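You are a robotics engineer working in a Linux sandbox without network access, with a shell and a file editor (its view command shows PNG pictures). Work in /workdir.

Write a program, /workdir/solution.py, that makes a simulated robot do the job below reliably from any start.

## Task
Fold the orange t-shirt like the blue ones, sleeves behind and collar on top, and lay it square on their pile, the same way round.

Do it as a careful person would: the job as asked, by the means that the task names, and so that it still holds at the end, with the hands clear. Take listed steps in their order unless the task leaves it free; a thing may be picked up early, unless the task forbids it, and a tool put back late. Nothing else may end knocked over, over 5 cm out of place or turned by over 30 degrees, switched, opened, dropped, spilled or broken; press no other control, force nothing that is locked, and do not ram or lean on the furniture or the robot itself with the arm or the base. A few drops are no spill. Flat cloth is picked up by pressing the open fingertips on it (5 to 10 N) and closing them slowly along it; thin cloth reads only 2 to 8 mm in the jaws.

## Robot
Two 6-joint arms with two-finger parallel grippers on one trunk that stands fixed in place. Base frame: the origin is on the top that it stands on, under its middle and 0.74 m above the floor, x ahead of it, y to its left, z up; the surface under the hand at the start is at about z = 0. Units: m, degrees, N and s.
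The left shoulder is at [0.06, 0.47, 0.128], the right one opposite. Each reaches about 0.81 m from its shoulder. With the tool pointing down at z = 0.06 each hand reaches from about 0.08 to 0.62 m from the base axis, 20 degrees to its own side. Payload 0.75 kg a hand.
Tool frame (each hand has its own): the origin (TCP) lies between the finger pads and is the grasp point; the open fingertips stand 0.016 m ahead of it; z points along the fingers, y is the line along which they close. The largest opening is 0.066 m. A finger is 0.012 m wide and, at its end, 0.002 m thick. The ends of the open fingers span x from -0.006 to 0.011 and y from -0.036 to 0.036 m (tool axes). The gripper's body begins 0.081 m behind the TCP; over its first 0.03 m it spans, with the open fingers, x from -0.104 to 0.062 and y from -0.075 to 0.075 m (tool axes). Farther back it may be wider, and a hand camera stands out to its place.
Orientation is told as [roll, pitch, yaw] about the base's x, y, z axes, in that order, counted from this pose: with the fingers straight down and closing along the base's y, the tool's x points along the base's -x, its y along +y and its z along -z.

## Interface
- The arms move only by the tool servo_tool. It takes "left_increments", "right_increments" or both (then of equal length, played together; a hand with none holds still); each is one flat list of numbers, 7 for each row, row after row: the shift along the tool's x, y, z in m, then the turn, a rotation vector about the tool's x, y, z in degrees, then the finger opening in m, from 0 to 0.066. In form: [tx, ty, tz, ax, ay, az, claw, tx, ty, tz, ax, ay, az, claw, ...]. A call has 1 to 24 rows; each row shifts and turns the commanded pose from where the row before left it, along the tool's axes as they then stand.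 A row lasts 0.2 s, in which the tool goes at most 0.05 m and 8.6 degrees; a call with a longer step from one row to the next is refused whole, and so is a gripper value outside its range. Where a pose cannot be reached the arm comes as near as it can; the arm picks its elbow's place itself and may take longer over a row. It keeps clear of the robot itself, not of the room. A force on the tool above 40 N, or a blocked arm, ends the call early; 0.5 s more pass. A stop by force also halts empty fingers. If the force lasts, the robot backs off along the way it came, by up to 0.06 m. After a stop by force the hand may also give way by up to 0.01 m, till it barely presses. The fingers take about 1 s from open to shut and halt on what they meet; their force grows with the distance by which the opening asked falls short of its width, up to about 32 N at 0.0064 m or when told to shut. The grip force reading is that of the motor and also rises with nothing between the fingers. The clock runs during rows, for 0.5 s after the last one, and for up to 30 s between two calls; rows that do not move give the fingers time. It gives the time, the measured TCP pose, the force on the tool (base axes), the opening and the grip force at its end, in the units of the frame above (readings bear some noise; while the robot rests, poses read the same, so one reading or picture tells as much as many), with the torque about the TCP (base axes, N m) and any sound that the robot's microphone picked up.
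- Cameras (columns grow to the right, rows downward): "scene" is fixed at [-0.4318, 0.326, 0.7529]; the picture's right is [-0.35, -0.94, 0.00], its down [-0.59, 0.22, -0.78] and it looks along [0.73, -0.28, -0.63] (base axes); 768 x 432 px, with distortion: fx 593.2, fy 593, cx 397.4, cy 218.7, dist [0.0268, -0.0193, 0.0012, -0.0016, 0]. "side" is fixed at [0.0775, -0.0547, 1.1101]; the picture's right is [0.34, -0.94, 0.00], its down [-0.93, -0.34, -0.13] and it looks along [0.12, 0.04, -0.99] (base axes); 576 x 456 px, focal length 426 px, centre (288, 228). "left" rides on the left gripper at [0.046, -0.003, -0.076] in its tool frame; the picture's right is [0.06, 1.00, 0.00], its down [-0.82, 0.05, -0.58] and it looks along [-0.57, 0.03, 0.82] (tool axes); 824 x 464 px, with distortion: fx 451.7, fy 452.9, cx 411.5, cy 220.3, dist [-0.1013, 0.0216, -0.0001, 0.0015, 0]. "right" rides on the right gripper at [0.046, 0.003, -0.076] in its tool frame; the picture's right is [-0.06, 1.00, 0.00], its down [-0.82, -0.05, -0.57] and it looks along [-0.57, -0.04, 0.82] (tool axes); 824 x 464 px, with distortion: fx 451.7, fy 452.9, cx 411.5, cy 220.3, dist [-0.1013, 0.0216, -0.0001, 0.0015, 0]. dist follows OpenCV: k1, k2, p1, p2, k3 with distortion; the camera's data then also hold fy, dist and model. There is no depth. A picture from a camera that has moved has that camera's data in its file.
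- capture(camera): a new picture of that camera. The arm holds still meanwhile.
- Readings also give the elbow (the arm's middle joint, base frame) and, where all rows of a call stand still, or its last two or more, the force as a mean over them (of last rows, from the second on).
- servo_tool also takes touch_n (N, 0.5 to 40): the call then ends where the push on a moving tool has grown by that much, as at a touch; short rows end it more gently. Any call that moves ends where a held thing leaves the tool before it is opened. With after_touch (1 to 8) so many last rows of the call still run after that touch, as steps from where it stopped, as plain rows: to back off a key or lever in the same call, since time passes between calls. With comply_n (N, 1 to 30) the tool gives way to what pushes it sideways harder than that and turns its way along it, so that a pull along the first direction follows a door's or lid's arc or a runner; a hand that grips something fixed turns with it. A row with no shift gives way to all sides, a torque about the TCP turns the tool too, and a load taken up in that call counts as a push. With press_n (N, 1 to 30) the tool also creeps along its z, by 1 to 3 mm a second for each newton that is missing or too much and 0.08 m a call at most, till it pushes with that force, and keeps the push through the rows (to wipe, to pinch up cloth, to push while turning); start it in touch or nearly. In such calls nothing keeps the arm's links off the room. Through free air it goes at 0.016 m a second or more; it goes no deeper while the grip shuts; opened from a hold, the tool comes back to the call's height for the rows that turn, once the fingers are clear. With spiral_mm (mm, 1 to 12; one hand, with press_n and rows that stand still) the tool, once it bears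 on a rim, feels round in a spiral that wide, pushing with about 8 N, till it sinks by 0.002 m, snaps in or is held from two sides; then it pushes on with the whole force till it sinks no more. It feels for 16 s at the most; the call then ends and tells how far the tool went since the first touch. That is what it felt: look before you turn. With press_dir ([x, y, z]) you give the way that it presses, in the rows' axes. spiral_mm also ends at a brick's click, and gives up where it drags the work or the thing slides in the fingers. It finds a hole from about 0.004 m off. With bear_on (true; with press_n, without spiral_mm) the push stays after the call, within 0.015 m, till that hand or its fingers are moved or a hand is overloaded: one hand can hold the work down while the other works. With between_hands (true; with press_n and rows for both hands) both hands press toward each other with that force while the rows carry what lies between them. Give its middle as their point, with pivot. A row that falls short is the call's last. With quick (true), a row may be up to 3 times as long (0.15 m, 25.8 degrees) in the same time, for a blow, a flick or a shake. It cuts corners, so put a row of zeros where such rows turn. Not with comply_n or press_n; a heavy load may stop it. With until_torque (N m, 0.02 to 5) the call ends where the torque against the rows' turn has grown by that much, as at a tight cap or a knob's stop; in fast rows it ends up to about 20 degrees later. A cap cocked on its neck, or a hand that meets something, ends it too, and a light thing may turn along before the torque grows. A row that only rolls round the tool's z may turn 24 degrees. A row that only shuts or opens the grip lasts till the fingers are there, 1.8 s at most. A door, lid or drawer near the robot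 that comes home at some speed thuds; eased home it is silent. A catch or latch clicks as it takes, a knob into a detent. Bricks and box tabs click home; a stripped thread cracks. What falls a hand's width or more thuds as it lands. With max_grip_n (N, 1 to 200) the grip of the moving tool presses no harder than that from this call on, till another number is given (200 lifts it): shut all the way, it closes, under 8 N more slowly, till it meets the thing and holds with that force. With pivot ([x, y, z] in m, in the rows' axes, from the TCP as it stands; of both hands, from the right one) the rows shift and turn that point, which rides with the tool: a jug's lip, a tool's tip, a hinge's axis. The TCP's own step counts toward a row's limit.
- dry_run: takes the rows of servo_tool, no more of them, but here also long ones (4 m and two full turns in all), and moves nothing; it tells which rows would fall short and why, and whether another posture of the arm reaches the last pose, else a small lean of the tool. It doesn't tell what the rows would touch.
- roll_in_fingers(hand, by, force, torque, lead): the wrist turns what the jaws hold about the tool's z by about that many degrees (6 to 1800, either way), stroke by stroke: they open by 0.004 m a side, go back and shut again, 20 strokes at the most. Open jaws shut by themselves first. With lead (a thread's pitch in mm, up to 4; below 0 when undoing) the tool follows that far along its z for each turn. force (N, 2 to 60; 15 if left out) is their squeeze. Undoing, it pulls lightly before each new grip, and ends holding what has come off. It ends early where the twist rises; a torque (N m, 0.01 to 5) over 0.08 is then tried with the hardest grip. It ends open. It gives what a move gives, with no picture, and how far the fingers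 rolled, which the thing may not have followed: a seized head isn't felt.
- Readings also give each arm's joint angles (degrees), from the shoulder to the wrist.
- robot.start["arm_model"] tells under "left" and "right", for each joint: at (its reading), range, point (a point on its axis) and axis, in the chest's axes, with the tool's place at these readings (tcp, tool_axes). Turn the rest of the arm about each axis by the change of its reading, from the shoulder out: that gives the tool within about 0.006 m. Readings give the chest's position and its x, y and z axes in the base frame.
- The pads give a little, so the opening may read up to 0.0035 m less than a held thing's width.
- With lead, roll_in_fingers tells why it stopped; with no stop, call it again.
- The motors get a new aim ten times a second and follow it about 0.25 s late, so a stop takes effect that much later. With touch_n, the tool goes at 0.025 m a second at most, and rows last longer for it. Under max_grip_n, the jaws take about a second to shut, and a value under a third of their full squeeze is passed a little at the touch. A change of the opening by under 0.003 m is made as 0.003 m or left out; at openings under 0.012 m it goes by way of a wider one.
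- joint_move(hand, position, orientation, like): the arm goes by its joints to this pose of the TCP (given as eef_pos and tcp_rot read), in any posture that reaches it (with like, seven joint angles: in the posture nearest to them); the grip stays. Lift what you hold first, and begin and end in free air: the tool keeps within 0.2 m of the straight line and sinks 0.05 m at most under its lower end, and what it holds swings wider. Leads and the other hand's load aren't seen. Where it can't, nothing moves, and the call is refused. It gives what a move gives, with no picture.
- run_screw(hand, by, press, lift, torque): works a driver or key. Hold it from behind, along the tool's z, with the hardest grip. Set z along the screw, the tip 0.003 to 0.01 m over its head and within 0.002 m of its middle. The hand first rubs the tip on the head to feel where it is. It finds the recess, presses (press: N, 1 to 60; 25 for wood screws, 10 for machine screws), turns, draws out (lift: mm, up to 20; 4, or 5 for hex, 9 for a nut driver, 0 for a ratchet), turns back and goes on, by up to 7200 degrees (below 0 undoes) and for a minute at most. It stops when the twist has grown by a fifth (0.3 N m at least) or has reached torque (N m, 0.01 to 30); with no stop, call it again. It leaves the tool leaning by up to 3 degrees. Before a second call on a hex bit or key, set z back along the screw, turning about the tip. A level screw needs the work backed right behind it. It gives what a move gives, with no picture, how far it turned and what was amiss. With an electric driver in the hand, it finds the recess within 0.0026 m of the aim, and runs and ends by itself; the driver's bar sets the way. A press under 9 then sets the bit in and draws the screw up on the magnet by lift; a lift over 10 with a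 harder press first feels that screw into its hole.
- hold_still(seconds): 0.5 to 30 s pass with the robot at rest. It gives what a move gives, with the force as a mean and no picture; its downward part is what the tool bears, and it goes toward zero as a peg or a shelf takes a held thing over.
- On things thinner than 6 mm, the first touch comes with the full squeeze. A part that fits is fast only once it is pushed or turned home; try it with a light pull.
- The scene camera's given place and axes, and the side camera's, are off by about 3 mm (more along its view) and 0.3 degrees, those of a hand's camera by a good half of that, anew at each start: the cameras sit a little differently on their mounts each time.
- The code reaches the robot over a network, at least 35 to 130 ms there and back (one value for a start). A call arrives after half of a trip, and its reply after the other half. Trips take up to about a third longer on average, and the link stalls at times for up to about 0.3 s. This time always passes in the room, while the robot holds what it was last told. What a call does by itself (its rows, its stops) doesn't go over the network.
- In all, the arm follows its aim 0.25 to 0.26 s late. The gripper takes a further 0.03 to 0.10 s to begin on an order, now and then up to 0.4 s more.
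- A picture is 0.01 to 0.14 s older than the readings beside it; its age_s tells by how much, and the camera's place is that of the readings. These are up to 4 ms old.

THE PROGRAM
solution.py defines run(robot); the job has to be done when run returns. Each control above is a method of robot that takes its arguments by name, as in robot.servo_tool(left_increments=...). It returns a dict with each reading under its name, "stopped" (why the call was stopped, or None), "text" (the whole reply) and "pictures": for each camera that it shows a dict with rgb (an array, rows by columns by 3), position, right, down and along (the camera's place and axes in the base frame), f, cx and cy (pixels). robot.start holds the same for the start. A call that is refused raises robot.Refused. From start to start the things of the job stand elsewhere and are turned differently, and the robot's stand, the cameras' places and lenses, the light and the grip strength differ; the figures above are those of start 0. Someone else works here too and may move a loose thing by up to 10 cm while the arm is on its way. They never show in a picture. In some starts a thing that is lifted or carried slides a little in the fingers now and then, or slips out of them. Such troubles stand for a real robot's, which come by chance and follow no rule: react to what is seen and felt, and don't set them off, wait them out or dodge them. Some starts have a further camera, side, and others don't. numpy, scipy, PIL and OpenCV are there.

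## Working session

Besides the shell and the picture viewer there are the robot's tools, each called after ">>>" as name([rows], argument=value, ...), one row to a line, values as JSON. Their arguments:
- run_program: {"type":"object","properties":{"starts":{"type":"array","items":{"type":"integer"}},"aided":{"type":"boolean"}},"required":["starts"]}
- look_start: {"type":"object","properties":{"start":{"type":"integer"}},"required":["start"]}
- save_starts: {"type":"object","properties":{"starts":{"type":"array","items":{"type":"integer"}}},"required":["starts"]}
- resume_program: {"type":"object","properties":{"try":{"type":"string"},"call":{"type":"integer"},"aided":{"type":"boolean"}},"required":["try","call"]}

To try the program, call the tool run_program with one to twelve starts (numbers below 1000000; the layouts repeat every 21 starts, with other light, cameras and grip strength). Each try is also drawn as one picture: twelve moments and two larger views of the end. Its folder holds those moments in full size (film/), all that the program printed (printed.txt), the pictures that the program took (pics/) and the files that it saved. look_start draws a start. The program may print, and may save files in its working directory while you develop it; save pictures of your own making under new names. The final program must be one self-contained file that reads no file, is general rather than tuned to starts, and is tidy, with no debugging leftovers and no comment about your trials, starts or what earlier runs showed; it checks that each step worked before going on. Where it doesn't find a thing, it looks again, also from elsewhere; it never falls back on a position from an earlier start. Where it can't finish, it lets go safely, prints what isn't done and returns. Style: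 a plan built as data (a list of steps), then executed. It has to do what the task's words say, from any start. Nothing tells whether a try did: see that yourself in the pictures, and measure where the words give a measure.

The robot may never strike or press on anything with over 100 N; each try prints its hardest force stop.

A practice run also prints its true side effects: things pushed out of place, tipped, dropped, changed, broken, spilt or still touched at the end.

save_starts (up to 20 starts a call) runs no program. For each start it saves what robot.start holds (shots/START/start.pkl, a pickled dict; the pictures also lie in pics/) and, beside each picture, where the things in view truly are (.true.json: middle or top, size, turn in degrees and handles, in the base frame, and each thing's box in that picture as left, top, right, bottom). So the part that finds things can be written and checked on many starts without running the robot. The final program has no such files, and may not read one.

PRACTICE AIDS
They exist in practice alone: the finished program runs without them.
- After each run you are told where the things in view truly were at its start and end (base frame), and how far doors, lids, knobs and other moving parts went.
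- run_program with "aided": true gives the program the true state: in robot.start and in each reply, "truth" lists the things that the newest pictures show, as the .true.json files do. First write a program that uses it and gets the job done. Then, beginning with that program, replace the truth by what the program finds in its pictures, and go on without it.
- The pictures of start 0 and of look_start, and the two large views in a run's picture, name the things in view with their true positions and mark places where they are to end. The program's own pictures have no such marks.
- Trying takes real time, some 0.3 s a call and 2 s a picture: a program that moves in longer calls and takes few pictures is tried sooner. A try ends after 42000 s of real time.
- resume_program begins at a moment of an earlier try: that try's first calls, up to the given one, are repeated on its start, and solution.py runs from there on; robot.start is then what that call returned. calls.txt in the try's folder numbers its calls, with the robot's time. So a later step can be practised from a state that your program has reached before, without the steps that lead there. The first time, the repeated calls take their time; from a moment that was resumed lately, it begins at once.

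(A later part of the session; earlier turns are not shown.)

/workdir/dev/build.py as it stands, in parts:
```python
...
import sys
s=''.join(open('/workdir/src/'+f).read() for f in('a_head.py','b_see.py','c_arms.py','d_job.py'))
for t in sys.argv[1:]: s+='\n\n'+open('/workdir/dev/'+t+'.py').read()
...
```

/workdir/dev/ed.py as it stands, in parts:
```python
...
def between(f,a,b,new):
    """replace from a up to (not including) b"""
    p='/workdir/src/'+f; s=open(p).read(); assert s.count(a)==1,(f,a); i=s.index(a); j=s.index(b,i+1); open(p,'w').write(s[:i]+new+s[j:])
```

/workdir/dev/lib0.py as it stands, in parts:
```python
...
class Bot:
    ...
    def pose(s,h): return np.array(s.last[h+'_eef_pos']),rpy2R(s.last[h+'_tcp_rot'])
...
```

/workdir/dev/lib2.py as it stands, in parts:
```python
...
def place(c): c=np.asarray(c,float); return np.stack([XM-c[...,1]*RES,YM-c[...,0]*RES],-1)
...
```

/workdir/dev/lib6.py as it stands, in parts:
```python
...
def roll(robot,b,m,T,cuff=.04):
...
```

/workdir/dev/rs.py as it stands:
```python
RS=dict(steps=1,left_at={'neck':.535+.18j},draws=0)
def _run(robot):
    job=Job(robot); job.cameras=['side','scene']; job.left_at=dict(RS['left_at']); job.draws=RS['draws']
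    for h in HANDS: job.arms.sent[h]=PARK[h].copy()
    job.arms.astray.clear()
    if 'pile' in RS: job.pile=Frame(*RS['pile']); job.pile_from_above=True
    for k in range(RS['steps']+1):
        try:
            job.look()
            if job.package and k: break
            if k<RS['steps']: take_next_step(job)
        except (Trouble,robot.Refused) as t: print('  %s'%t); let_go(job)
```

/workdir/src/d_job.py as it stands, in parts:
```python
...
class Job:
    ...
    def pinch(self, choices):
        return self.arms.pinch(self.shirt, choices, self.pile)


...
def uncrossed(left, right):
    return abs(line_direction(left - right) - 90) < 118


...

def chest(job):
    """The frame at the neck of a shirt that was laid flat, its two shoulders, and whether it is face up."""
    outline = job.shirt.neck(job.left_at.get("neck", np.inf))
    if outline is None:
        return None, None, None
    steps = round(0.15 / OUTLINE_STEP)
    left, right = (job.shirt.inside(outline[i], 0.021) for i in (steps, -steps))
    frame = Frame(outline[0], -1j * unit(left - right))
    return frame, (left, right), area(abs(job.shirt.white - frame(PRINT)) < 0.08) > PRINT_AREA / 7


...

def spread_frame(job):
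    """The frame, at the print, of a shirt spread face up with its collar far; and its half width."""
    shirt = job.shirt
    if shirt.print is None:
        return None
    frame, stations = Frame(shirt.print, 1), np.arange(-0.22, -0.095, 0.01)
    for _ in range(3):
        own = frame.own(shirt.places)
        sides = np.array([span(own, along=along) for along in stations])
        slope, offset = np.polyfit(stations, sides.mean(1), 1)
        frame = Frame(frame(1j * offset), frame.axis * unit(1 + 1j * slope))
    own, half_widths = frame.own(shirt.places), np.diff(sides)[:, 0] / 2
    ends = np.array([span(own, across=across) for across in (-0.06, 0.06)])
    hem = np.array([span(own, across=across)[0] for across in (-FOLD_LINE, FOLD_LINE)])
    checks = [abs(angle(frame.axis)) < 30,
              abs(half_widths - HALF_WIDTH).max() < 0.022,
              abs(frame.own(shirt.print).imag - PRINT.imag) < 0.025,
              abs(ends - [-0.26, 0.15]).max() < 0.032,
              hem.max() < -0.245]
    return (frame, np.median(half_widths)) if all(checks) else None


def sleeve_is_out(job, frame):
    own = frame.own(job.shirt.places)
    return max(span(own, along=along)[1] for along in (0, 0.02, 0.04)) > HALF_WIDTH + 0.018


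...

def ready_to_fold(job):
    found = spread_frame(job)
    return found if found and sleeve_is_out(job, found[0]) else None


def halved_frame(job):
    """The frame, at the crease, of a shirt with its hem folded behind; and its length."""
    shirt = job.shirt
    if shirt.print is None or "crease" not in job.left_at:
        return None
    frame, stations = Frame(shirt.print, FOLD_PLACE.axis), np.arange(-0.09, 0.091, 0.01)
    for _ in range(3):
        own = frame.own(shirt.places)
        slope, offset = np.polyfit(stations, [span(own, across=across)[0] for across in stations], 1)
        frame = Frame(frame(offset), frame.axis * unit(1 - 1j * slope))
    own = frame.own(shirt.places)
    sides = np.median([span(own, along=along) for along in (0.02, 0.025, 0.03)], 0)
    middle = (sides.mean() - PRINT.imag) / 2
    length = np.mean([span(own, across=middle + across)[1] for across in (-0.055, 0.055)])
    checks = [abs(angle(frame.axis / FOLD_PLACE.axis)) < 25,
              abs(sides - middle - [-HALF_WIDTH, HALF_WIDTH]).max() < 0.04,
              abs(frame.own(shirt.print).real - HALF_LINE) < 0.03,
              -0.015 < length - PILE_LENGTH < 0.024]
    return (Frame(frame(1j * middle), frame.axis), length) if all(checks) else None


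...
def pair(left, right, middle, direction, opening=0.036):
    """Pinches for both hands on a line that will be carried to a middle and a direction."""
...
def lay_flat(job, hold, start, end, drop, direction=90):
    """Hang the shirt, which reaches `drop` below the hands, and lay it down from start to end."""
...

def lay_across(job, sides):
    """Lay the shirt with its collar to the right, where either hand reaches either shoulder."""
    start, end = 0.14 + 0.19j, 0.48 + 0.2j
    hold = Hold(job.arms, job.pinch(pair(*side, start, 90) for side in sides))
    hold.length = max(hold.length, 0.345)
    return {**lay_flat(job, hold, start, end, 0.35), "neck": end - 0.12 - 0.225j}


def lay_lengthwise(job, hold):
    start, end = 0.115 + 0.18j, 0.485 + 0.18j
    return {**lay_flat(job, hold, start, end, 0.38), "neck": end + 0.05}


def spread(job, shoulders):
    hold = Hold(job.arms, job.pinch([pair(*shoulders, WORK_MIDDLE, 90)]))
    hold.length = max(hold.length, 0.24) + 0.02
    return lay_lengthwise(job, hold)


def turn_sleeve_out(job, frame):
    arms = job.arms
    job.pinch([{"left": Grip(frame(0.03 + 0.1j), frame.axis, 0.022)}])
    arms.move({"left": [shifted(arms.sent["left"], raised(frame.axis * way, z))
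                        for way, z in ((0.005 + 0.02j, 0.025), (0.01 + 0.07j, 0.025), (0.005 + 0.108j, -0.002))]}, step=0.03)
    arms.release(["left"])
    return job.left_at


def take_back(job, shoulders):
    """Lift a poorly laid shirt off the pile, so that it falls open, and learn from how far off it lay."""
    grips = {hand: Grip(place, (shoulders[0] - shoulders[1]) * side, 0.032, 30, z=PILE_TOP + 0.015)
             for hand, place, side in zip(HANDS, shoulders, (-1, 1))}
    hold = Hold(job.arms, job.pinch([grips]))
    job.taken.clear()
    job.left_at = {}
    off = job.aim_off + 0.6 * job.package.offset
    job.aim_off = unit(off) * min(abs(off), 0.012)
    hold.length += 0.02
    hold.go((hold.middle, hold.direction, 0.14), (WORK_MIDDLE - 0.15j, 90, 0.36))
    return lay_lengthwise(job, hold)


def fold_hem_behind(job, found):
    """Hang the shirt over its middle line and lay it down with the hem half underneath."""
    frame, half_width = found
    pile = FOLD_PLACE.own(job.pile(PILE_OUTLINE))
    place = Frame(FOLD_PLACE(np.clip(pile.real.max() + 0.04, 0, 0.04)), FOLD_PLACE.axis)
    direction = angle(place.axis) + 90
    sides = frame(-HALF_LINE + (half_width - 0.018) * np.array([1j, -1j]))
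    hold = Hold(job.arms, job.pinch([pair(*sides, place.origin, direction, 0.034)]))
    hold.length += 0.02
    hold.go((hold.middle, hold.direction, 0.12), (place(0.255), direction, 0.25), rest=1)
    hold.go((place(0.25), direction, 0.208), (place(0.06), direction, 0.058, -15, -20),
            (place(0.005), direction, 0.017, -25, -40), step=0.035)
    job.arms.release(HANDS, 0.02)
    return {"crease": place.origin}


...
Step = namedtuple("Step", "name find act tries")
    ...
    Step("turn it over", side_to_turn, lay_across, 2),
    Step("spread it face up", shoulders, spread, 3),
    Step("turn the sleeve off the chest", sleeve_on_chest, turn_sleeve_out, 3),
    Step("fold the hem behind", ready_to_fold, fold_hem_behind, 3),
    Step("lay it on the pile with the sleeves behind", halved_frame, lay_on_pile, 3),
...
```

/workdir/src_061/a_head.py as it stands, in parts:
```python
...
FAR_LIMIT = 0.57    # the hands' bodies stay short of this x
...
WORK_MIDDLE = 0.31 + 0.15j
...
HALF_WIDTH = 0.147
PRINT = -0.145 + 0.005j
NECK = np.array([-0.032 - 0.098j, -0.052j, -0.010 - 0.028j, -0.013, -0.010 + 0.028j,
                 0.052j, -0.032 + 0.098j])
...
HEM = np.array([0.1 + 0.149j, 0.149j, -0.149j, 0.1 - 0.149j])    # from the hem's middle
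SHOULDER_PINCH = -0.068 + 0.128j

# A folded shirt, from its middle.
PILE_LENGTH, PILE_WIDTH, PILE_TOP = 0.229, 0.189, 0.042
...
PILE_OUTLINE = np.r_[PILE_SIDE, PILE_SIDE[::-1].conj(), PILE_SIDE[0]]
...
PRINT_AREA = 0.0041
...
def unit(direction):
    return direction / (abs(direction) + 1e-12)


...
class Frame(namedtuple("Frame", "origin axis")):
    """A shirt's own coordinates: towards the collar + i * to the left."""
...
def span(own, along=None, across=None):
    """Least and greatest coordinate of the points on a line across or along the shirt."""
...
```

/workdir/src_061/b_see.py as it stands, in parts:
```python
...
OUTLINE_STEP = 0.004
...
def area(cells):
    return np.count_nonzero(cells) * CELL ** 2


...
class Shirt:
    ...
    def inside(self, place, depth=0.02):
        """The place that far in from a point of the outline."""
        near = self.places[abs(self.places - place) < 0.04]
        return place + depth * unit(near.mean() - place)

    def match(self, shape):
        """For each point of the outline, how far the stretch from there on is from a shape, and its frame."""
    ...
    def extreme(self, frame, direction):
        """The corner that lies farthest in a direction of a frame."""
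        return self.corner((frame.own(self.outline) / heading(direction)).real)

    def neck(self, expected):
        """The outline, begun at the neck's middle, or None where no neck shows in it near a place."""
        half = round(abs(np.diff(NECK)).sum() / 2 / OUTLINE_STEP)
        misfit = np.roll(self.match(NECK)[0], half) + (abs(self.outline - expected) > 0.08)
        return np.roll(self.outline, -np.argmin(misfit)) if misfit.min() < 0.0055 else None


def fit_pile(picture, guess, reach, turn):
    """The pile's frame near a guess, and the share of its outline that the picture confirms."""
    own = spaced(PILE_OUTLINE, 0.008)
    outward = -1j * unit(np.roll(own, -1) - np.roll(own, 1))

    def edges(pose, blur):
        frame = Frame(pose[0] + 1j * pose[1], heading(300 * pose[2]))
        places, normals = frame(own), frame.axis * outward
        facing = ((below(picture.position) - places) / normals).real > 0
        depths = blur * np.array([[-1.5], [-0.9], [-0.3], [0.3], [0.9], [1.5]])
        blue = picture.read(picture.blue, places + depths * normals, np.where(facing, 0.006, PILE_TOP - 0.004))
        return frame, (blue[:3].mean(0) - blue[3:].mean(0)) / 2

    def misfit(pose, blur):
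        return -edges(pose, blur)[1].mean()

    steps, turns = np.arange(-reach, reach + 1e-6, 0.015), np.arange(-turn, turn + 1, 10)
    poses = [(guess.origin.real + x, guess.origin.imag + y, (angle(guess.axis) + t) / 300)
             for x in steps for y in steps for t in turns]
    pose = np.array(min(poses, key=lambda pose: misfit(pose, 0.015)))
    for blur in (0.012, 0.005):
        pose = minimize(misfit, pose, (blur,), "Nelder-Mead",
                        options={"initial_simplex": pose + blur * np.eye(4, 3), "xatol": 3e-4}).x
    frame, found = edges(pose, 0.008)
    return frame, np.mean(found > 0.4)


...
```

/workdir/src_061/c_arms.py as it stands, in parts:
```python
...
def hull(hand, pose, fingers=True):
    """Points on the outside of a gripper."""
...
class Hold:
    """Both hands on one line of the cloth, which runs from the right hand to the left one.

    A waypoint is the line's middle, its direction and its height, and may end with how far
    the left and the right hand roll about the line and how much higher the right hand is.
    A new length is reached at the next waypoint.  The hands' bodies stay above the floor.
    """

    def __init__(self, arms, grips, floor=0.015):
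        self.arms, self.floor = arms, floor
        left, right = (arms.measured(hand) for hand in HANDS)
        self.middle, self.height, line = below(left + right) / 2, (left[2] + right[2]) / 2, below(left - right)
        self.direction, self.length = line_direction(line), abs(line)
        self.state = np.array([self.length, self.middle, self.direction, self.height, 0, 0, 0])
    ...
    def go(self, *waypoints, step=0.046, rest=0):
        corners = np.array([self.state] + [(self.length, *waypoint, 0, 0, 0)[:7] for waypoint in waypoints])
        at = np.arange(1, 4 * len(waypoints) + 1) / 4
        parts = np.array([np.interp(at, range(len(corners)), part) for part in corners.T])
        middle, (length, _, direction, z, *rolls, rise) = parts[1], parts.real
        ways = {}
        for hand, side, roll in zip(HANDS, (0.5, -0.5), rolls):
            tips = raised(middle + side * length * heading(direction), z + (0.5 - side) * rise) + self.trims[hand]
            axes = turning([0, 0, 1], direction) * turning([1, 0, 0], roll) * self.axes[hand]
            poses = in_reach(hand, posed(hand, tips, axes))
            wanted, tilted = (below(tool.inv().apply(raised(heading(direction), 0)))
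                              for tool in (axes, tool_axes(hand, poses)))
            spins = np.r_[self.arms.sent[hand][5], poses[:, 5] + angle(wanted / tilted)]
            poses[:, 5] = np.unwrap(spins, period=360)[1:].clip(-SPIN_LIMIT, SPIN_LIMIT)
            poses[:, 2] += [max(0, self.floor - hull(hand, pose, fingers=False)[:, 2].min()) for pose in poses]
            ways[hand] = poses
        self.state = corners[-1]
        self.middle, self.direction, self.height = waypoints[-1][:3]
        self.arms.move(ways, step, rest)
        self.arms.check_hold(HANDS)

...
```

View /workdir/view/a.png

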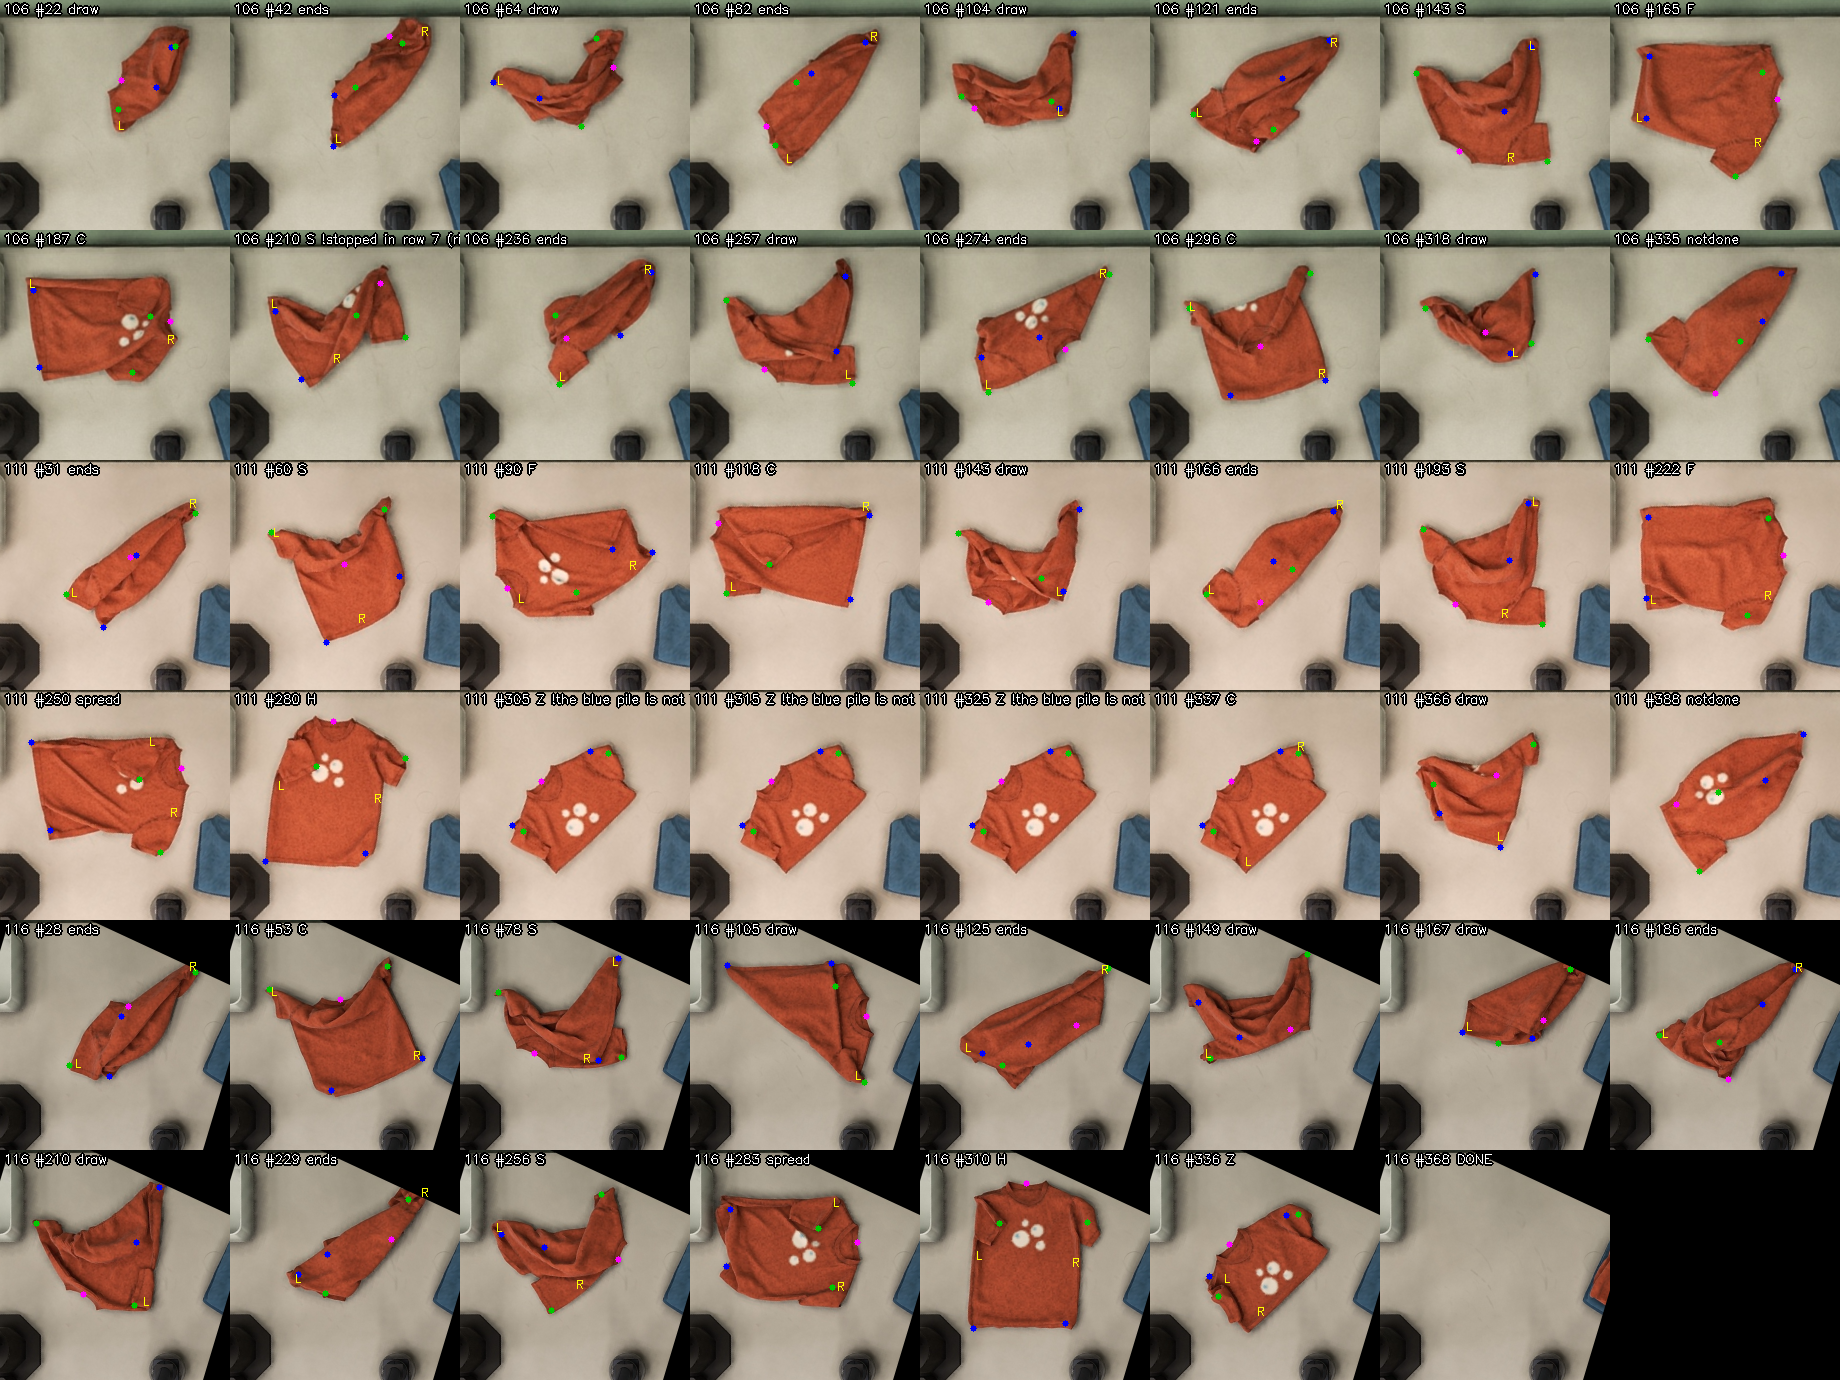

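```bash
cd /workdir; python3 - <<'E'
import sys; sys.path.insert(0,'dev'); from ed import *
between('d_job.py','def turn_sleeve_out(job, frame):','def take_back(','')
between('d_job.py','def chest(job):','def spread_frame(job):','''def along_shoulder(shirt, outline, run):
    """The place to pinch a shoulder, so far along the outline from the neck's middle (left is positive)."""
    return shirt.inside(outline[round(run / OUTLINE_STEP)], 0.021)


def chest(job):
    """The outline from the neck on of a shirt that was laid flat, the neck's frame, and whether it is face up."""
    shirt = job.shirt
    outline, misfit = shirt.neck(job.left_at.get("neck", np.inf))
    left, right = (along_shoulder(shirt, outline, run) for run in (SHOULDER_RUN, -SHOULDER_RUN))
    frame = Frame(outline[0], -1j * unit(left - right))
    face_up = area(abs(shirt.white - frame(PRINT)) < 0.08) > PRINT_AREA / 7
    return (outline, frame, face_up) if misfit < (0.008 if face_up else 0.0055) else (None, None, None)


def side_to_turn(job):
    """The far side of a shirt that lies across, face down."""
    outline, frame, face_up = chest(job)
    if outline is None or face_up:
        return None
    side = job.shirt.inside(job.shirt.extreme(frame, 150)), along_shoulder(job.shirt, outline, SHOULDER_RUN)
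    return [side] if 0.24 < abs(side[0] - side[1]) < 0.42 and uncrossed(*side) else None


def shoulders(job):
    """The left and right shoulder of a shirt that lies flat, face up.

    A left sleeve that lies on the chest falls out if that shoulder is taken close to the collar.
    """
    outline, _, face_up = chest(job)
    if not face_up:
        return None
    runs = COLLAR_RUN if spread_frame(job) and not ready_to_fold(job) else SHOULDER_RUN, -SHOULDER_RUN
    both = [along_shoulder(job.shirt, outline, run) for run in runs]
    return both if abs(both[0] - both[1]) > 0.17 and uncrossed(*both) else None


''')
between('d_job.py','def sleeve_is_out(job, frame):','def halved_frame(job):','''def ready_to_fold(job):
    """The same, if the left sleeve shows beside the body."""
    found = spread_frame(job)
    if found is None:
        return None
    own = found[0].own(job.shirt.places)
    return found if max(span(own, along=along)[1] for along in (0, 0.02, 0.04)) > HALF_WIDTH + 0.018 else None


''')
sub('d_job.py','''    Step("turn the sleeve off the chest", sleeve_on_chest, turn_sleeve_out, 3),\n''','')
sub('d_job.py','shoulders, spread, 3)','shoulders, spread, 5)')
between('d_job.py','def lay_across(job, sides):','def lay_lengthwise(','''def lay_across(job, sides):
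    """Lay the shirt with its collar to the right, where either hand reaches either shoulder.

    It is drawn towards the robot, so that the held sleeve, which may land on top, is the right one.
    """
    aside = np.clip(job.pile(PILE_OUTLINE).imag.max() + 0.06, 0, 0.04)
    start, end = 0.53 + (0.17 + aside) * 1j, 0.2 + 0.175j + aside * (0.5 + 1j)
    hold = Hold(job.arms, job.pinch(pair(*side, end, 86) for side in sides))
    hold.length = max(hold.length, 0.345)
    return {**lay_flat(job, hold, start, end, 0.35, 86), "neck": end + 0.11 - 0.225j}


''')
sub('d_job.py','''    hold = Hold(job.arms, job.pinch([pair(*shoulders, WORK_MIDDLE, 90)]))
    hold.length = max(hold.length, 0.24) + 0.02''','''    grips = pair(*shoulders, WORK_MIDDLE, 90)
    hold = Hold(job.arms, job.pinch([grips, dict(reversed(grips.items()))]))
    hold.length = np.clip(0.26, hold.length + 0.02, hold.length + 0.04)''')
sub('d_job.py','''    return {"crease": place.origin}''','''    return {"crease": place.origin, "neck": place(PILE_LENGTH - 0.01)}''')
between('b_see.py','    def neck(self, expected):','def fit_pile(','''    def neck(self, expected):
        """The outline, begun where it is most like the neck's middle near a place, and how far from it it is."""
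        half = round(abs(np.diff(NECK)).sum() / 2 / OUTLINE_STEP)
        misfit = np.roll(self.match(NECK)[0], half) + (abs(self.outline - expected) > 0.08)
        return np.roll(self.outline, -np.argmin(misfit)), misfit.min()


''')
sub('a_head.py','SHOULDER_PINCH = -0.068 + 0.128j\n','SHOULDER_PINCH = -0.068 + 0.128j\nCOLLAR_RUN, SHOULDER_RUN = 0.088, 0.15    # along the outline, to beside the collar and to the shoulder\'s end\n')
sub('c_arms.py','''            poses[:, 2] += [max(0, self.floor - hull(hand, pose, fingers=False)[:, 2].min()) for pose in poses]
''','''            for pose in poses:
                body = hull(hand, pose, fingers=False)
                pose[:3] += [min(0, FAR_LIMIT - body[:, 0].max()), 0, max(0, self.floor - body[:, 2].min())]
''')
sub('c_arms.py','''The hands' bodies stay above the floor.''','''The hands' bodies stay above the floor and off the wall.''')
E
python3 dev/build.py; cd dev; python3 t16.py '061*' | fold -w 200; cd ..; python3 dev/build.py tail; python3 dev/fake2.py | grep -E '>>|Error|Trace' | head -8; sed -n 38,43p runs/061_start124/calls.txt; sed -i "1s/.*/RS=dict(steps=3,left_at={'held':.465+.195j},draws=0)/" dev/rs.py;  python3 dev/build.py tail rs
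```

```text
105#58  open i C(s18,h4) | 105#83  open i S(h25,h71) | 105#111 lay it P | 105#139 spread C(h10,s78) P H | 105#237 !take  | 105#276 !take  | 105#348 open i | 105#396 open i | 105#443 open i S(h11,s104)
 | 106#64  open i | 106#104 open i | 106#143 open i S(h7,s107) | 106#165 lay it S(h20,h88) F(h14,s57) | 106#187 turn i C(h35,s99) P | 106#210 open i S(h22,h116) | 106#236 !lay i | 106#257 open i S(h30
,h96) | 106#296 open i C(s19,h10) | 106#318 open i | 108#41  open i C(s14,h7) | 108#63  open i S(h13,h38) | 108#87  lay it C(h8,s68) P | 108#108 spread C(h7,s46) P H | 108#190 !take  | 108#243 open i 
C(h13,s154) S(h8,h26) | 108#264 lay it P | 108#285 spread C(h2,s66) P H | 110#42  open i C(s9,h10) | 110#63  open i S(h26,h28) | 110#85  lay it P | 110#106 spread C(h9,s12) S(h20,s108) P H | 111#60  o
pen i S(s15,h121) | 111#90  lay it F(s21,h102) | 111#118 turn i C(s10,h36) | 111#143 open i | 111#193 open i S(h22,s114) | 111#222 lay it C(h35,s49) F(h19,s40) | 111#250 turn i C(h8,s36) P | 111#280 s
pread C(h17,s12) P H | 111#315 !lay i C(s145,s43) | 111#325 !lay i C(s145,s43) | 111#337 !lay i C(s147,s43) | 111#366 open i | 112#43  open i S(h17,h79) | 112#63  lay it F(h19,s94) | 112#83  turn i C(
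h16,s36) P | 112#105 open i | 112#178 open i S(h29,s105) | 112#199 lay it F(h20,s58) | 112#220 turn i C(h18,s51) P | 112#240 spread C(h4,s44) P H | 116#53  open i C(s3,h5) | 116#78  open i S(h12,h35) 
| 116#105 lay it F(h18,h45) | 116#149 open i | 116#210 open i | 116#256 open i S(h21,s109) | 116#283 lay it P | 116#310 spread C(h15,s53) P H | 117#60  open i C(h1,s51) | 117#84  open i S(h17,s103) | 
117#104 lay it C(h11,s79) P | 117#124 spread C(h7,s67) P H | 117#222 spread C(h11,s94) P | 117#243 open i | 117#281 open i S(h11,s111) | 117#300 lay it C(h29,s64) F(h22,s60) | 117#321 turn i P | 117#3
41 spread C(h7,s10) S(h14,s108) P H | 121#40  open i C(s14,h2) | 121#61  open i S(h14,h44) | 121#82  lay it P | 121#102 spread C(h2,s28) P H | 123#42  open i S(h14,h70) | 123#66  lay it F(h12,s90) | 1
23#88  turn i | 123#125 open i | 123#178 open i | 123#214 open i S(h22,s108) | 123#234 lay it P | 123#254 spread C(h4,s72) P H | 124#42  open i S(h18,h57) | 124#61  lay it S(h10,h114) F(h10,s92) | 124
#82  turn i C(h14,s44) P | 124#103 spread C(h9,s74) P H | 124#187 spread C(h47,s74) P H | 124#243 open i C(h15,s9) | 124#264 open i S(h3,h31) | 124#284 lay it P | 124#305 spread C(h32,s46) P H | 125#4
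2  open i C(s17,h3) | 125#61  open i S(h23,h34) | 125#82  lay it | 125#119 open i C(h3,s187) | 125#139 open i | 125#177 open i S(h19,s107) | 125#201 lay it C(h23,s81) F(h13,s79) | 125#221 turn i C(h12
,s43) S(h12,h112) P | 125#242 spread C(h20,s62) P H | >> #5 t=1.3 draw the shirt out
>> #19 t=20.5 open it by its ends
>> #37 t=37.5 lay it across by a shoulder
>> #55 t=55.9 turn it over
>> #76 t=80.9 open it by hem and sleeve
>> #94 t=98.3 draw the shirt out
>> #108 t=116.7 draw the shirt out
>> #129 t=139.6 draw the shirt out
38 49.7 s servo_tool
39 51.1 s servo_tool
40 53.7 s servo_tool
41 53.7 s capture
42 53.8 s capture
43 54.2 s dry_run
```

>>> resume_program(try="061_start124", call=40, aided=true)

```text
start 124: the program ran to its end; ended at 141 s after 64 calls; force stops 0; side effects: none; picture: runs/069_start124/film.png
truly, at the start (base frame, m): orange t-shirt middle [0.213, 0.08, 0.028], its own corners (two of the hem, then the upper outer ends) [[0.17, 0.053, 0.002], [0.194, 0.11, 0.002], [0.157, 0.133, 0.01], [0.224, 0.012, 0.001]], the middle of its top edge [0.274, 0.096, 0.016], 20% lying open; shallow washing basket middle [0.48, 0.55, 0.03], turned -90.0 degrees; folded blue t-shirt middle [0.266, -0.271, 0.031], turned -73.0 degrees; folded blue t-shirt middle [0.264, -0.264, 0.01], turned -76.0 degrees
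truly, at the end (base frame, m): orange t-shirt middle [0.299, 0.148, 0.008], its own corners (two of the hem, then the upper outer ends) [[0.233, 0.317, 0.002], [0.448, 0.122, 0.002], [0.454, 0.011, 0.001], [0.16, 0.288, 0.001]], the middle of its top edge [0.383, 0.228, 0.002], 52% lying open; shallow washing basket middle [0.48, 0.55, 0.03], turned -90.0 degrees; folded blue t-shirt middle [0.266, -0.271, 0.031], turned -73.0 degrees; folded blue t-shirt middle [0.264, -0.264, 0.01], turned -76.0 degrees
```

```bash
cd /workdir; cat runs/069_start124/log.txt | grep -v "pile\|shift" | cut -c1-170; cd dev; python3 story.py ../view/a.png 5 360 069_start124h
```

```text
#2 t=53.7 real=252 look top 0.073 open 0.54
>> #2 t=53.7 lay it across by a shoulder
#11 t=63.4 real=281 grips top 0.072 open 0.54
    press #11 t=63.4 left [0.428 0.348 0.004] [ 0.  0. 46.] err [ 1. -1. 11.] F [0.2, 0.5, 13.2] op 0.0346 0.1
    press #11 t=63.4 right [0.207 0.152 0.006] [ 18.  -6. -18.] err [ 4.  1. 14.] F [1.7, 2.2, 8.1] op 0.0343 0.2
    hold #14 t=73.3 left [0.456 0.342 0.394] [17. -0. 86.] err [ 4. -2. -6.] F [-0.4, -0.2, -6.3] op 0.0039 33.3
    hold #14 t=73.3 right [0.429 0.009 0.383] [51. -0. 63.] err [  1.  10. -17.] F [2.2, 6.0, -1.6] op 0.0021 33.1
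#15 t=73.3 real=350 hang top 0.421 open 0.18
    hold #16 t=77.2 left [0.212 0.347 0.023] [ -0.  -0. 109.] err [-0. -0.  3.] F [6.2, -4.3, -1.6] op 0.0036 33.1
    hold #16 t=77.2 right [0.188 0.    0.015] [-2.  0. 26.] err [ 0. -3. -5.] F [4.0, 16.1, -2.3] op 0.0021 32.8
#17 t=77.2 real=375 hang top 0.05 open 0.78
#22 t=83.0 real=398 look top 0.043 open 0.81
>> #22 t=83.0 spread it face up
#32 t=92.2 real=421 grips top 0.043 open 0.81
    press #32 t=92.2 left [0.448 0.012 0.004] [10.  7. 35.] err [-3. -3. 13.] F [5.0, -6.8, 10.4] op 0.0348 0.2
    press #32 t=92.2 right [0.196 0.02  0.005] [ -0.   0. -72.] err [ 3. -0. 11.] F [0.3, 2.3, 9.8] op 0.0343 0.0
    hold #35 t=103.7 left [0.206 0.312 0.429] [ 14.  -0. 121.] err [ 1. -3. -1.] F [1.4, -2.0, -1.7] op 0.0018 32.8
    hold #35 t=103.7 right [0.204 0.055 0.421] [46. -0. 24.] err [-1.  9. -9.] F [3.1, 17.8, 15.2] op 0.0034 33.3
#36 t=103.7 real=520 hang top 0.442 open 0.17
    hold #37 t=107.4 left [0.474 0.311 0.022] [-1. -0. 96.] err [-11.  -4.   2.] F [-10.7, 0.8, 1.1] op 0.0018 33.4
    hold #37 t=107.4 right [0.474 0.045 0.019] [22. -0. 43.] err [-11.   0.  -1.] F [-14.4, -15.9, -0.3] op 0.0034 32.1
#38 t=107.4 real=543 hang top 0.031 open 0.84
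#43 t=113.0 real=562 look top 0.023 open 0.87
>> #43 t=113.0 fold the hem behind
#53 t=121.7 real=579 grips top 0.023 open 0.87
    press #53 t=121.7 left [0.318 0.302 0.003] [ -0.  -0. -54.] err [-1. -2.  8.] F [-1.2, 0.1, 13.2] op 0.0335 0.6
    press #53 t=121.7 right [0.334 0.028 0.004] [-0. -0. 31.] err [ 3. -1. 13.] F [3.0, 4.0, 9.5] op 0.0335 0.1
    hold #56 t=132.3 left [0.297 0.374 0.247] [ -2.  -0. -25.] err [-3. -2. -3.] F [-0.7, -0.9, -6.3] op 0.0021 32.9
    hold #56 t=132.3 right [0.507 0.167 0.244] [79.  0. 87.] err [-9.  7. -6.] F [-12.8, -16.2, -1.7] op 0.0018 33.1
#57 t=132.3 real=664 hang top 0.255 open 0.16
    hold #58 t=135.7 left [0.125 0.203 0.02 ] [-14.  21.  33.] err [1. 3. 3.] F [2.9, 6.4, 0.3] op 0.0021 32.5
    hold #58 t=135.7 right [ 0.336 -0.017  0.012] [38. -9. 78.] err [-4. -0. -5.] F [5.3, 11.8, -3.5] op 0.0018 33.0
#59 t=135.7 real=696 hang top 0.039 open 0.51
#64 t=141.3 real=711 look top 0.037 open 0.52
```

View /workdir/view/a.png

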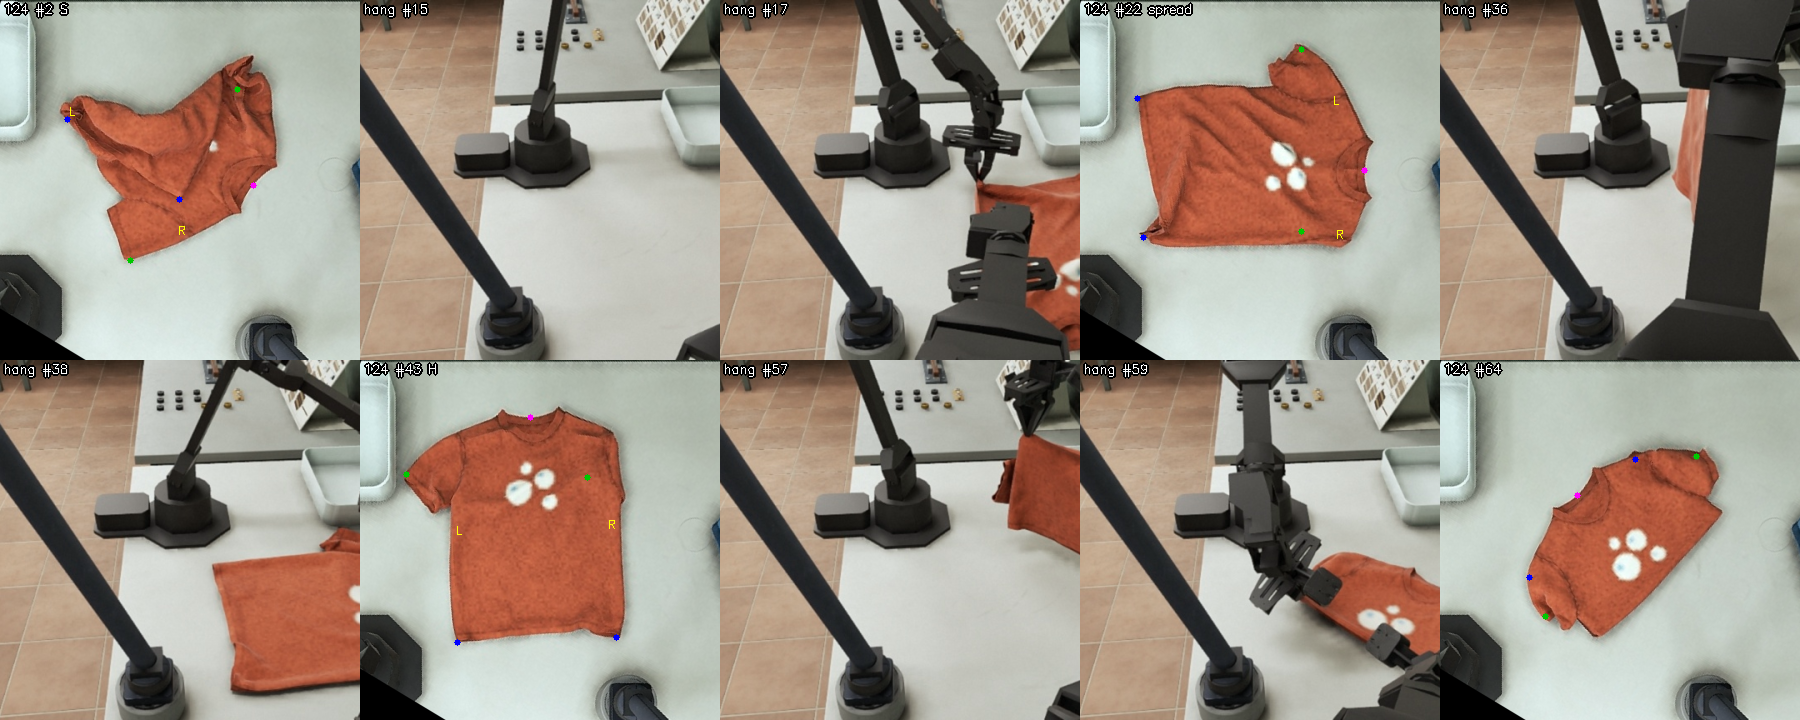

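```bash
cd /workdir; rm -rf src_069; cp -r src src_069; grep -n -A12 "take it back" runs/061_start108/log.txt | cut -c1-190 | head -16; grep -n -A12 "take it back" runs/061_start105/log.txt | cut -c1-190 | head -30;  grep -n -A8 "take it back" runs/061_start124/log.txt runs/061_start117/log.txt | cut -c1-210; cat dev/pack.py dev/mont.py
```

```text
97:>> #154 t=206.6 take it back off the pile
98-    shift (-4+8j) agree 0.97
99-    shift (-2-6j) agree 0.95
100-#168 t=218.6 real=2068 grips top 0.088 open 0.28
101-    press #168 t=218.6 left [ 0.328 -0.178  0.042] [ 40. -13. -15.] err [ 2.  1. 11.] F [1.9, -0.5, 7.9] op 0.0308 0.5
102-    press #168 t=218.6 right [ 0.3   -0.329  0.05 ] [22. 21. 42.] err [-1. -0.  9.] F [-1.5, -1.5, 14.4] op 0.0308 1.0
103-#177 t=230.4 real=2266 grips top 0.087 open 0.27
104-    press #177 t=230.4 left [ 0.325 -0.176  0.007] [ 39. -13. -15.] err [-0.  3.  7.] F [-3.1, 5.4, 5.8] op 0.0004 0.0
105-    lost #180 t=233.6 left [ 0.327 -0.172  0.007] [ 38. -13. -16.] err [  1.   7. -15.] F [2.7, -1.4, -3.9] op 0.0 18.3
106-    lost #180 t=233.6 right [ 0.295 -0.331  0.063] [21. 21. 42.] err [-6. -3. -1.] F [-0.4, 0.2, -5.1] op 0.0055 14.5
107->> #180 t=233.6   the left hand holds no cloth
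108-#190 t=253.0 real=2495 look top 0.067 open 0.27
109-    pile (0.231-0.246j) -19.3 True err (-2+10j) -1.3
115:>> #199 t=274.1 take it back off the pile
116-    shift (4-8j) agree 0.94
117-    shift (-6-12j) agree 0.88
118-#213 t=286.5 real=2236 grips top 0.083 open 0.31
119-    press #213 t=286.5 left [ 0.37  -0.164  0.047] [ 44. -23. -21.] err [ 2.  1. 16.] F [-0.3, 3.0, 10.0] op 0.0307 0.8
120-    press #213 t=286.5 right [ 0.344 -0.326  0.044] [18. 25. 52.] err [ 0. -1.  8.] F [1.3, -0.2, 9.7] op 0.0307 0.3
121-#222 t=299.1 real=2428 grips top 0.084 open 0.31
122-    press #222 t=299.1 left [ 0.367 -0.162  0.005] [ 42. -23. -22.] err [-1.  4.  6.] F [4.0, -2.3, 5.5] op 0.0 16.7
123-    lost #225 t=302.6 left [ 0.365 -0.16   0.006] [ 41. -23. -22.] err [ -3.   6. -14.] F [-6.6, 12.2, -1.4] op 0.0 15.6
124-    lost #225 t=302.6 right [ 0.338 -0.329  0.054] [16. 25. 52.] err [-5. -3. -0.] F [0.3, -0.7, -3.5] op 0.0033 5.6
125->> #225 t=302.6   the left hand holds no cloth
126-    view (0.234-0.278j) ()
127-    view (0.346-0.33j) ()
--
133:>> #237 t=318.9 take it back off the pile
134-    shift (4+10j) agree 0.90
135-    shift (-6-6j) agree 0.90
136-#252 t=331.6 real=2598 grips top 0.085 open 0.31
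137-    press #252 t=331.6 left [ 0.367 -0.15   0.005] [ 42. -25. -25.] err [-4.  1.  6.] F [2.8, -2.0, 4.7] op 0.0329 0.1
138-    press #252 t=331.6 right [ 0.334 -0.321  0.049] [20. 23. 48.] err [1. 1. 8.] F [-1.6, -0.7, 12.7] op 0.0322 0.9
139-#261 t=344.8 real=2768 grips top 0.084 open 0.31
140-    press #261 t=344.8 left [ 0.369 -0.149  0.005] [ 42. -25. -25.] err [-2.  2.  7.] F [2.4, -1.1, 6.4] op 0.0 16.7
141-    lost #264 t=348.3 left [ 0.369 -0.145  0.005] [ 41. -25. -24.] err [ -2.   6. -15.] F [3.1, -3.5, -4.4] op 0.0 15.1
142-    lost #264 t=348.3 right [ 0.329 -0.323  0.058] [18. 24. 48.] err [-4. -2. -1.] F [2.1, 0.3, -1.6] op 0.003 20.9
143->> #264 t=348.3   the left hand holds no cloth
144-    view (0.228-0.276j) ()
145-    view (0.344-0.324j) ()
runs/061_start124/log.txt:95:>> #142 t=194.2 take it back off the pile
runs/061_start124/log.txt-96-    shift (-4+12j) agree 0.92
runs/061_start124/log.txt-97-    shift (-4-6j) agree 0.85
runs/061_start124/log.txt-98-#154 t=205.4 real=2106 grips top 0.088 open 0.29
runs/061_start124/log.txt-99-    press #154 t=205.4 left [ 0.314 -0.173  0.052] [42. -1. -0.] err [-3. -1. 14.] F [1.1, -2.9, 8.3] op 0.0312 0.0
runs/061_start124/log.txt-100-    press #154 t=205.4 right [ 0.364 -0.316  0.046] [ 3. 30. 83.] err [ 0. -1.  7.] F [0.8, -0.7, 8.0] op 0.0312 0.3
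runs/061_start124/log.txt-101-    hold #157 t=214.5 left [0.312 0.081 0.35 ] [ 24. -15. -26.] err [  2.  -7. -10.] F [-0.1, -2.1, -5.2] op 0.0039 8.8
runs/061_start124/log.txt-102-    hold #157 t=214.5 right [ 0.31  -0.088  0.359] [24. 17. 33.] err [ 0. -0. -1.] F [-8.3, -9.7, -10.6] op 0.0026 6.8
runs/061_start124/log.txt-103-#158 t=214.5 real=2275 hang top 0.385 open 0.18
--
runs/061_start117/log.txt:103:>> #169 t=220.6 take it back off the pile
runs/061_start117/log.txt-104-    shift (2+2j) agree 0.92
runs/061_start117/log.txt-105-    shift (10+2j) agree 0.93
runs/061_start117/log.txt-106-#180 t=231.1 real=2224 grips top 0.086 open 0.32
runs/061_start117/log.txt-107-    press #180 t=231.1 left [ 0.171 -0.183  0.039] [ 32. -18. -25.] err [2. 1. 8.] F [3.5, -10.4, 7.9] op 0.0336 0.6
runs/061_start117/log.txt-108-    press #180 t=231.1 right [ 0.128 -0.319  0.051] [30.  0. -0.] err [-0.  1.  5.] F [-2.4, -2.6, 7.9] op 0.0304 0.6
runs/061_start117/log.txt-109-#187 t=241.5 real=2378 grips top 0.089 open 0.32
runs/061_start117/log.txt-110-    press #187 t=241.5 left [ 0.167 -0.184  0.038] [ 32. -18. -26.] err [-2.  0. 12.] F [2.3, -7.6, 10.5] op 0.0 25.6
runs/061_start117/log.txt-111-    hold #191 t=248.3 left [0.309 0.079 0.35 ] [ 22. -18. -34.] err [ -1.  -7. -10.] F [-2.2, -0.4, -6.2] op 0.002 33.1
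"""pack.py out.png run... : each halved state and the package it gave, in the true pile's frame"""
import sys,glob; sys.path.insert(0,'/workdir/dev')
from util import *
S=300
def om(rgb): f=rgb.astype(float); return (f[...,0]-f[...,1])/(f.sum(-1)+30)>.17
def crop(pic,P,w):
    u,v=project(pic,P).astype(int); rgb=pic['rgb']; y0=min(max(v-w,0),rgb.shape[0]-2*w); x0=min(max(u-w,0),rgb.shape[1]-2*w)
    return cv2.resize(rgb[y0:y0+2*w,x0:x0+2*w,::-1],(S,S),interpolation=cv2.INTER_CUBIC)
def top(pic,c,an,z,h,t=None):
    u=np.array([np.cos(np.radians(an)),np.sin(np.radians(an))]); v=np.array([-u[1],u[0]]); k=np.linspace(h,-h,S)
    P=np.array(c[:2])+k[:,None,None]*u+k[None,:,None]*v; uv=np.nan_to_num(project(pic,np.dstack([P,P[...,0]*0+z]))).astype(np.float32)
    rgb=cv2.remap(pic['rgb'],uv[...,0],uv[...,1],cv2.INTER_CUBIC); im=rgb[...,::-1].copy(); px=lambda t:int(round((h-t)/2/h*(S-1)))
    if t:
        for p,col in zip(t['own_corners']+[t['neck']],[(255,0,0),(255,0,0),(0,200,0),(0,200,0),(255,0,255)]): q=np.array(p[:2])-c[:2]; cv2.circle(im,(px(q@v),px(q@u)),3,col,-1)
    return im,om(rgb),k,px,u,v
def pack(run,hang=True):
    last={}; out=[]; z=False; lab=run.split('start')[-1]; half=None
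    for n,name,kw,d in load(run):
        if name!='mark': last.update(d.get('pictures') or {}); continue
        cam=last.get('side',last.get('scene'))
        if kw=='print':
            if d['text'].startswith('lay it on'): z=True; out.append((lab+' #%d'%n,half))
            elif z: z=False
        if kw=='grips' and z:
            for h,g in d['grips'].items():
                q=np.array([g[0].real,g[0].imag])-hc; cv2.putText(half,h[0].upper(),(hp[0](q@hp[2])-4,hp[0](q@hp[1])+4),0,.4,(0,255,255),1)
        if kw=='hang' and z and hang and not any(l==lab+' hang%d'%len(out) for l,_ in out):
            if out[-1][0].endswith('hang'): continue
            out.append((lab+' hang',crop(last['scene'],[pl[0],pl[1]+.05,.2],130)))
        if kw=='look':
            t=d['truth_now']; p=d['pile_now']; o,ax=d['pile']
            pl=(p['centre'][0],p['centre'][1],p['yaw']+90) if p else (o.real,o.imag,np.angle(ax,deg=True))
            if z and 'package' in d['left_at']:
                im,m,k,px,u,v=top(cam,pl,pl[2],.055,.17,t); cv2.rectangle(im,(px(.0945),px(.1145)),(px(-.0945),px(-.1145)),(0,255,255),1)
                ex=lambda r:(round(1000*k[r].max()),round(1000*k[r].min())) if r.any() else (0,0)
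                print(lab,'#%d'%n,t and ('top',t.get('top_z'),'open',t['lies_open']),'b',np.array([ex(m[px(a)]) for a in(.08,.04,0,-.04,-.08)]).T.tolist(),'a',np.array([ex(m[:,px(a)]) for a in(.07,.035,0,-.035,-.07)]).T.tolist(),'box',ex(m.any(0)),ex(m.any(1)))
                out.append((lab+' #%d'%n,im)); out.append((lab,crop(last['scene'],[pl[0],pl[1],.05],90))); z=False
            else:
                s=d['seen']>50; r,c=np.nonzero(s); hc=np.array([-.11+.002*r.mean(),-.5+.002*c.mean()])
                half,_,_,*hp=top(cam,hc,45,.006,.26,t)
    return out
if __name__=='__main__':
    r=sum([pack(x) for a in sys.argv[2:] for x in sorted(glob.glob('/workdir/runs/'+a))],[]); mont([x[1] for x in r],8 if len(r)>16 else 4,sys.argv[1],1 if len(r)<=16 else .8,[x[0] for x in r])
import sys,cv2,numpy as np
def mont(ims,cols,out,scale=1.0,labels=None):
    h=max(i.shape[0] for i in ims); w=max(i.shape[1] for i in ims)
    rows=(len(ims)+cols-1)//cols
    M=np.zeros((rows*h,cols*w,3),np.uint8)
    for k,i in enumerate(ims):
        i=i.copy()
        if i.ndim==2: i=cv2.cvtColor(i,cv2.COLOR_GRAY2BGR)
        if labels: cv2.putText(i,str(labels[k]),(5,22),0,0.7,(0,255,255),2)
        M[(k//cols)*h:(k//cols)*h+i.shape[0],(k%cols)*w:(k%cols)*w+i.shape[1]]=i
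    if scale!=1: M=cv2.resize(M,None,fx=scale,fy=scale,interpolation=cv2.INTER_AREA if scale<1 else cv2.INTER_CUBIC)
    cv2.imwrite(out,M)
if __name__=='__main__':
    out,cols,sc=sys.argv[1],int(sys.argv[2]),float(sys.argv[3])
    fs=sys.argv[4:]
    mont([cv2.imread(f) for f in fs],cols,out,sc,[f.split('/')[-1][:-4] if 'shots' not in f else f.split('/')[1] for f in fs])
```

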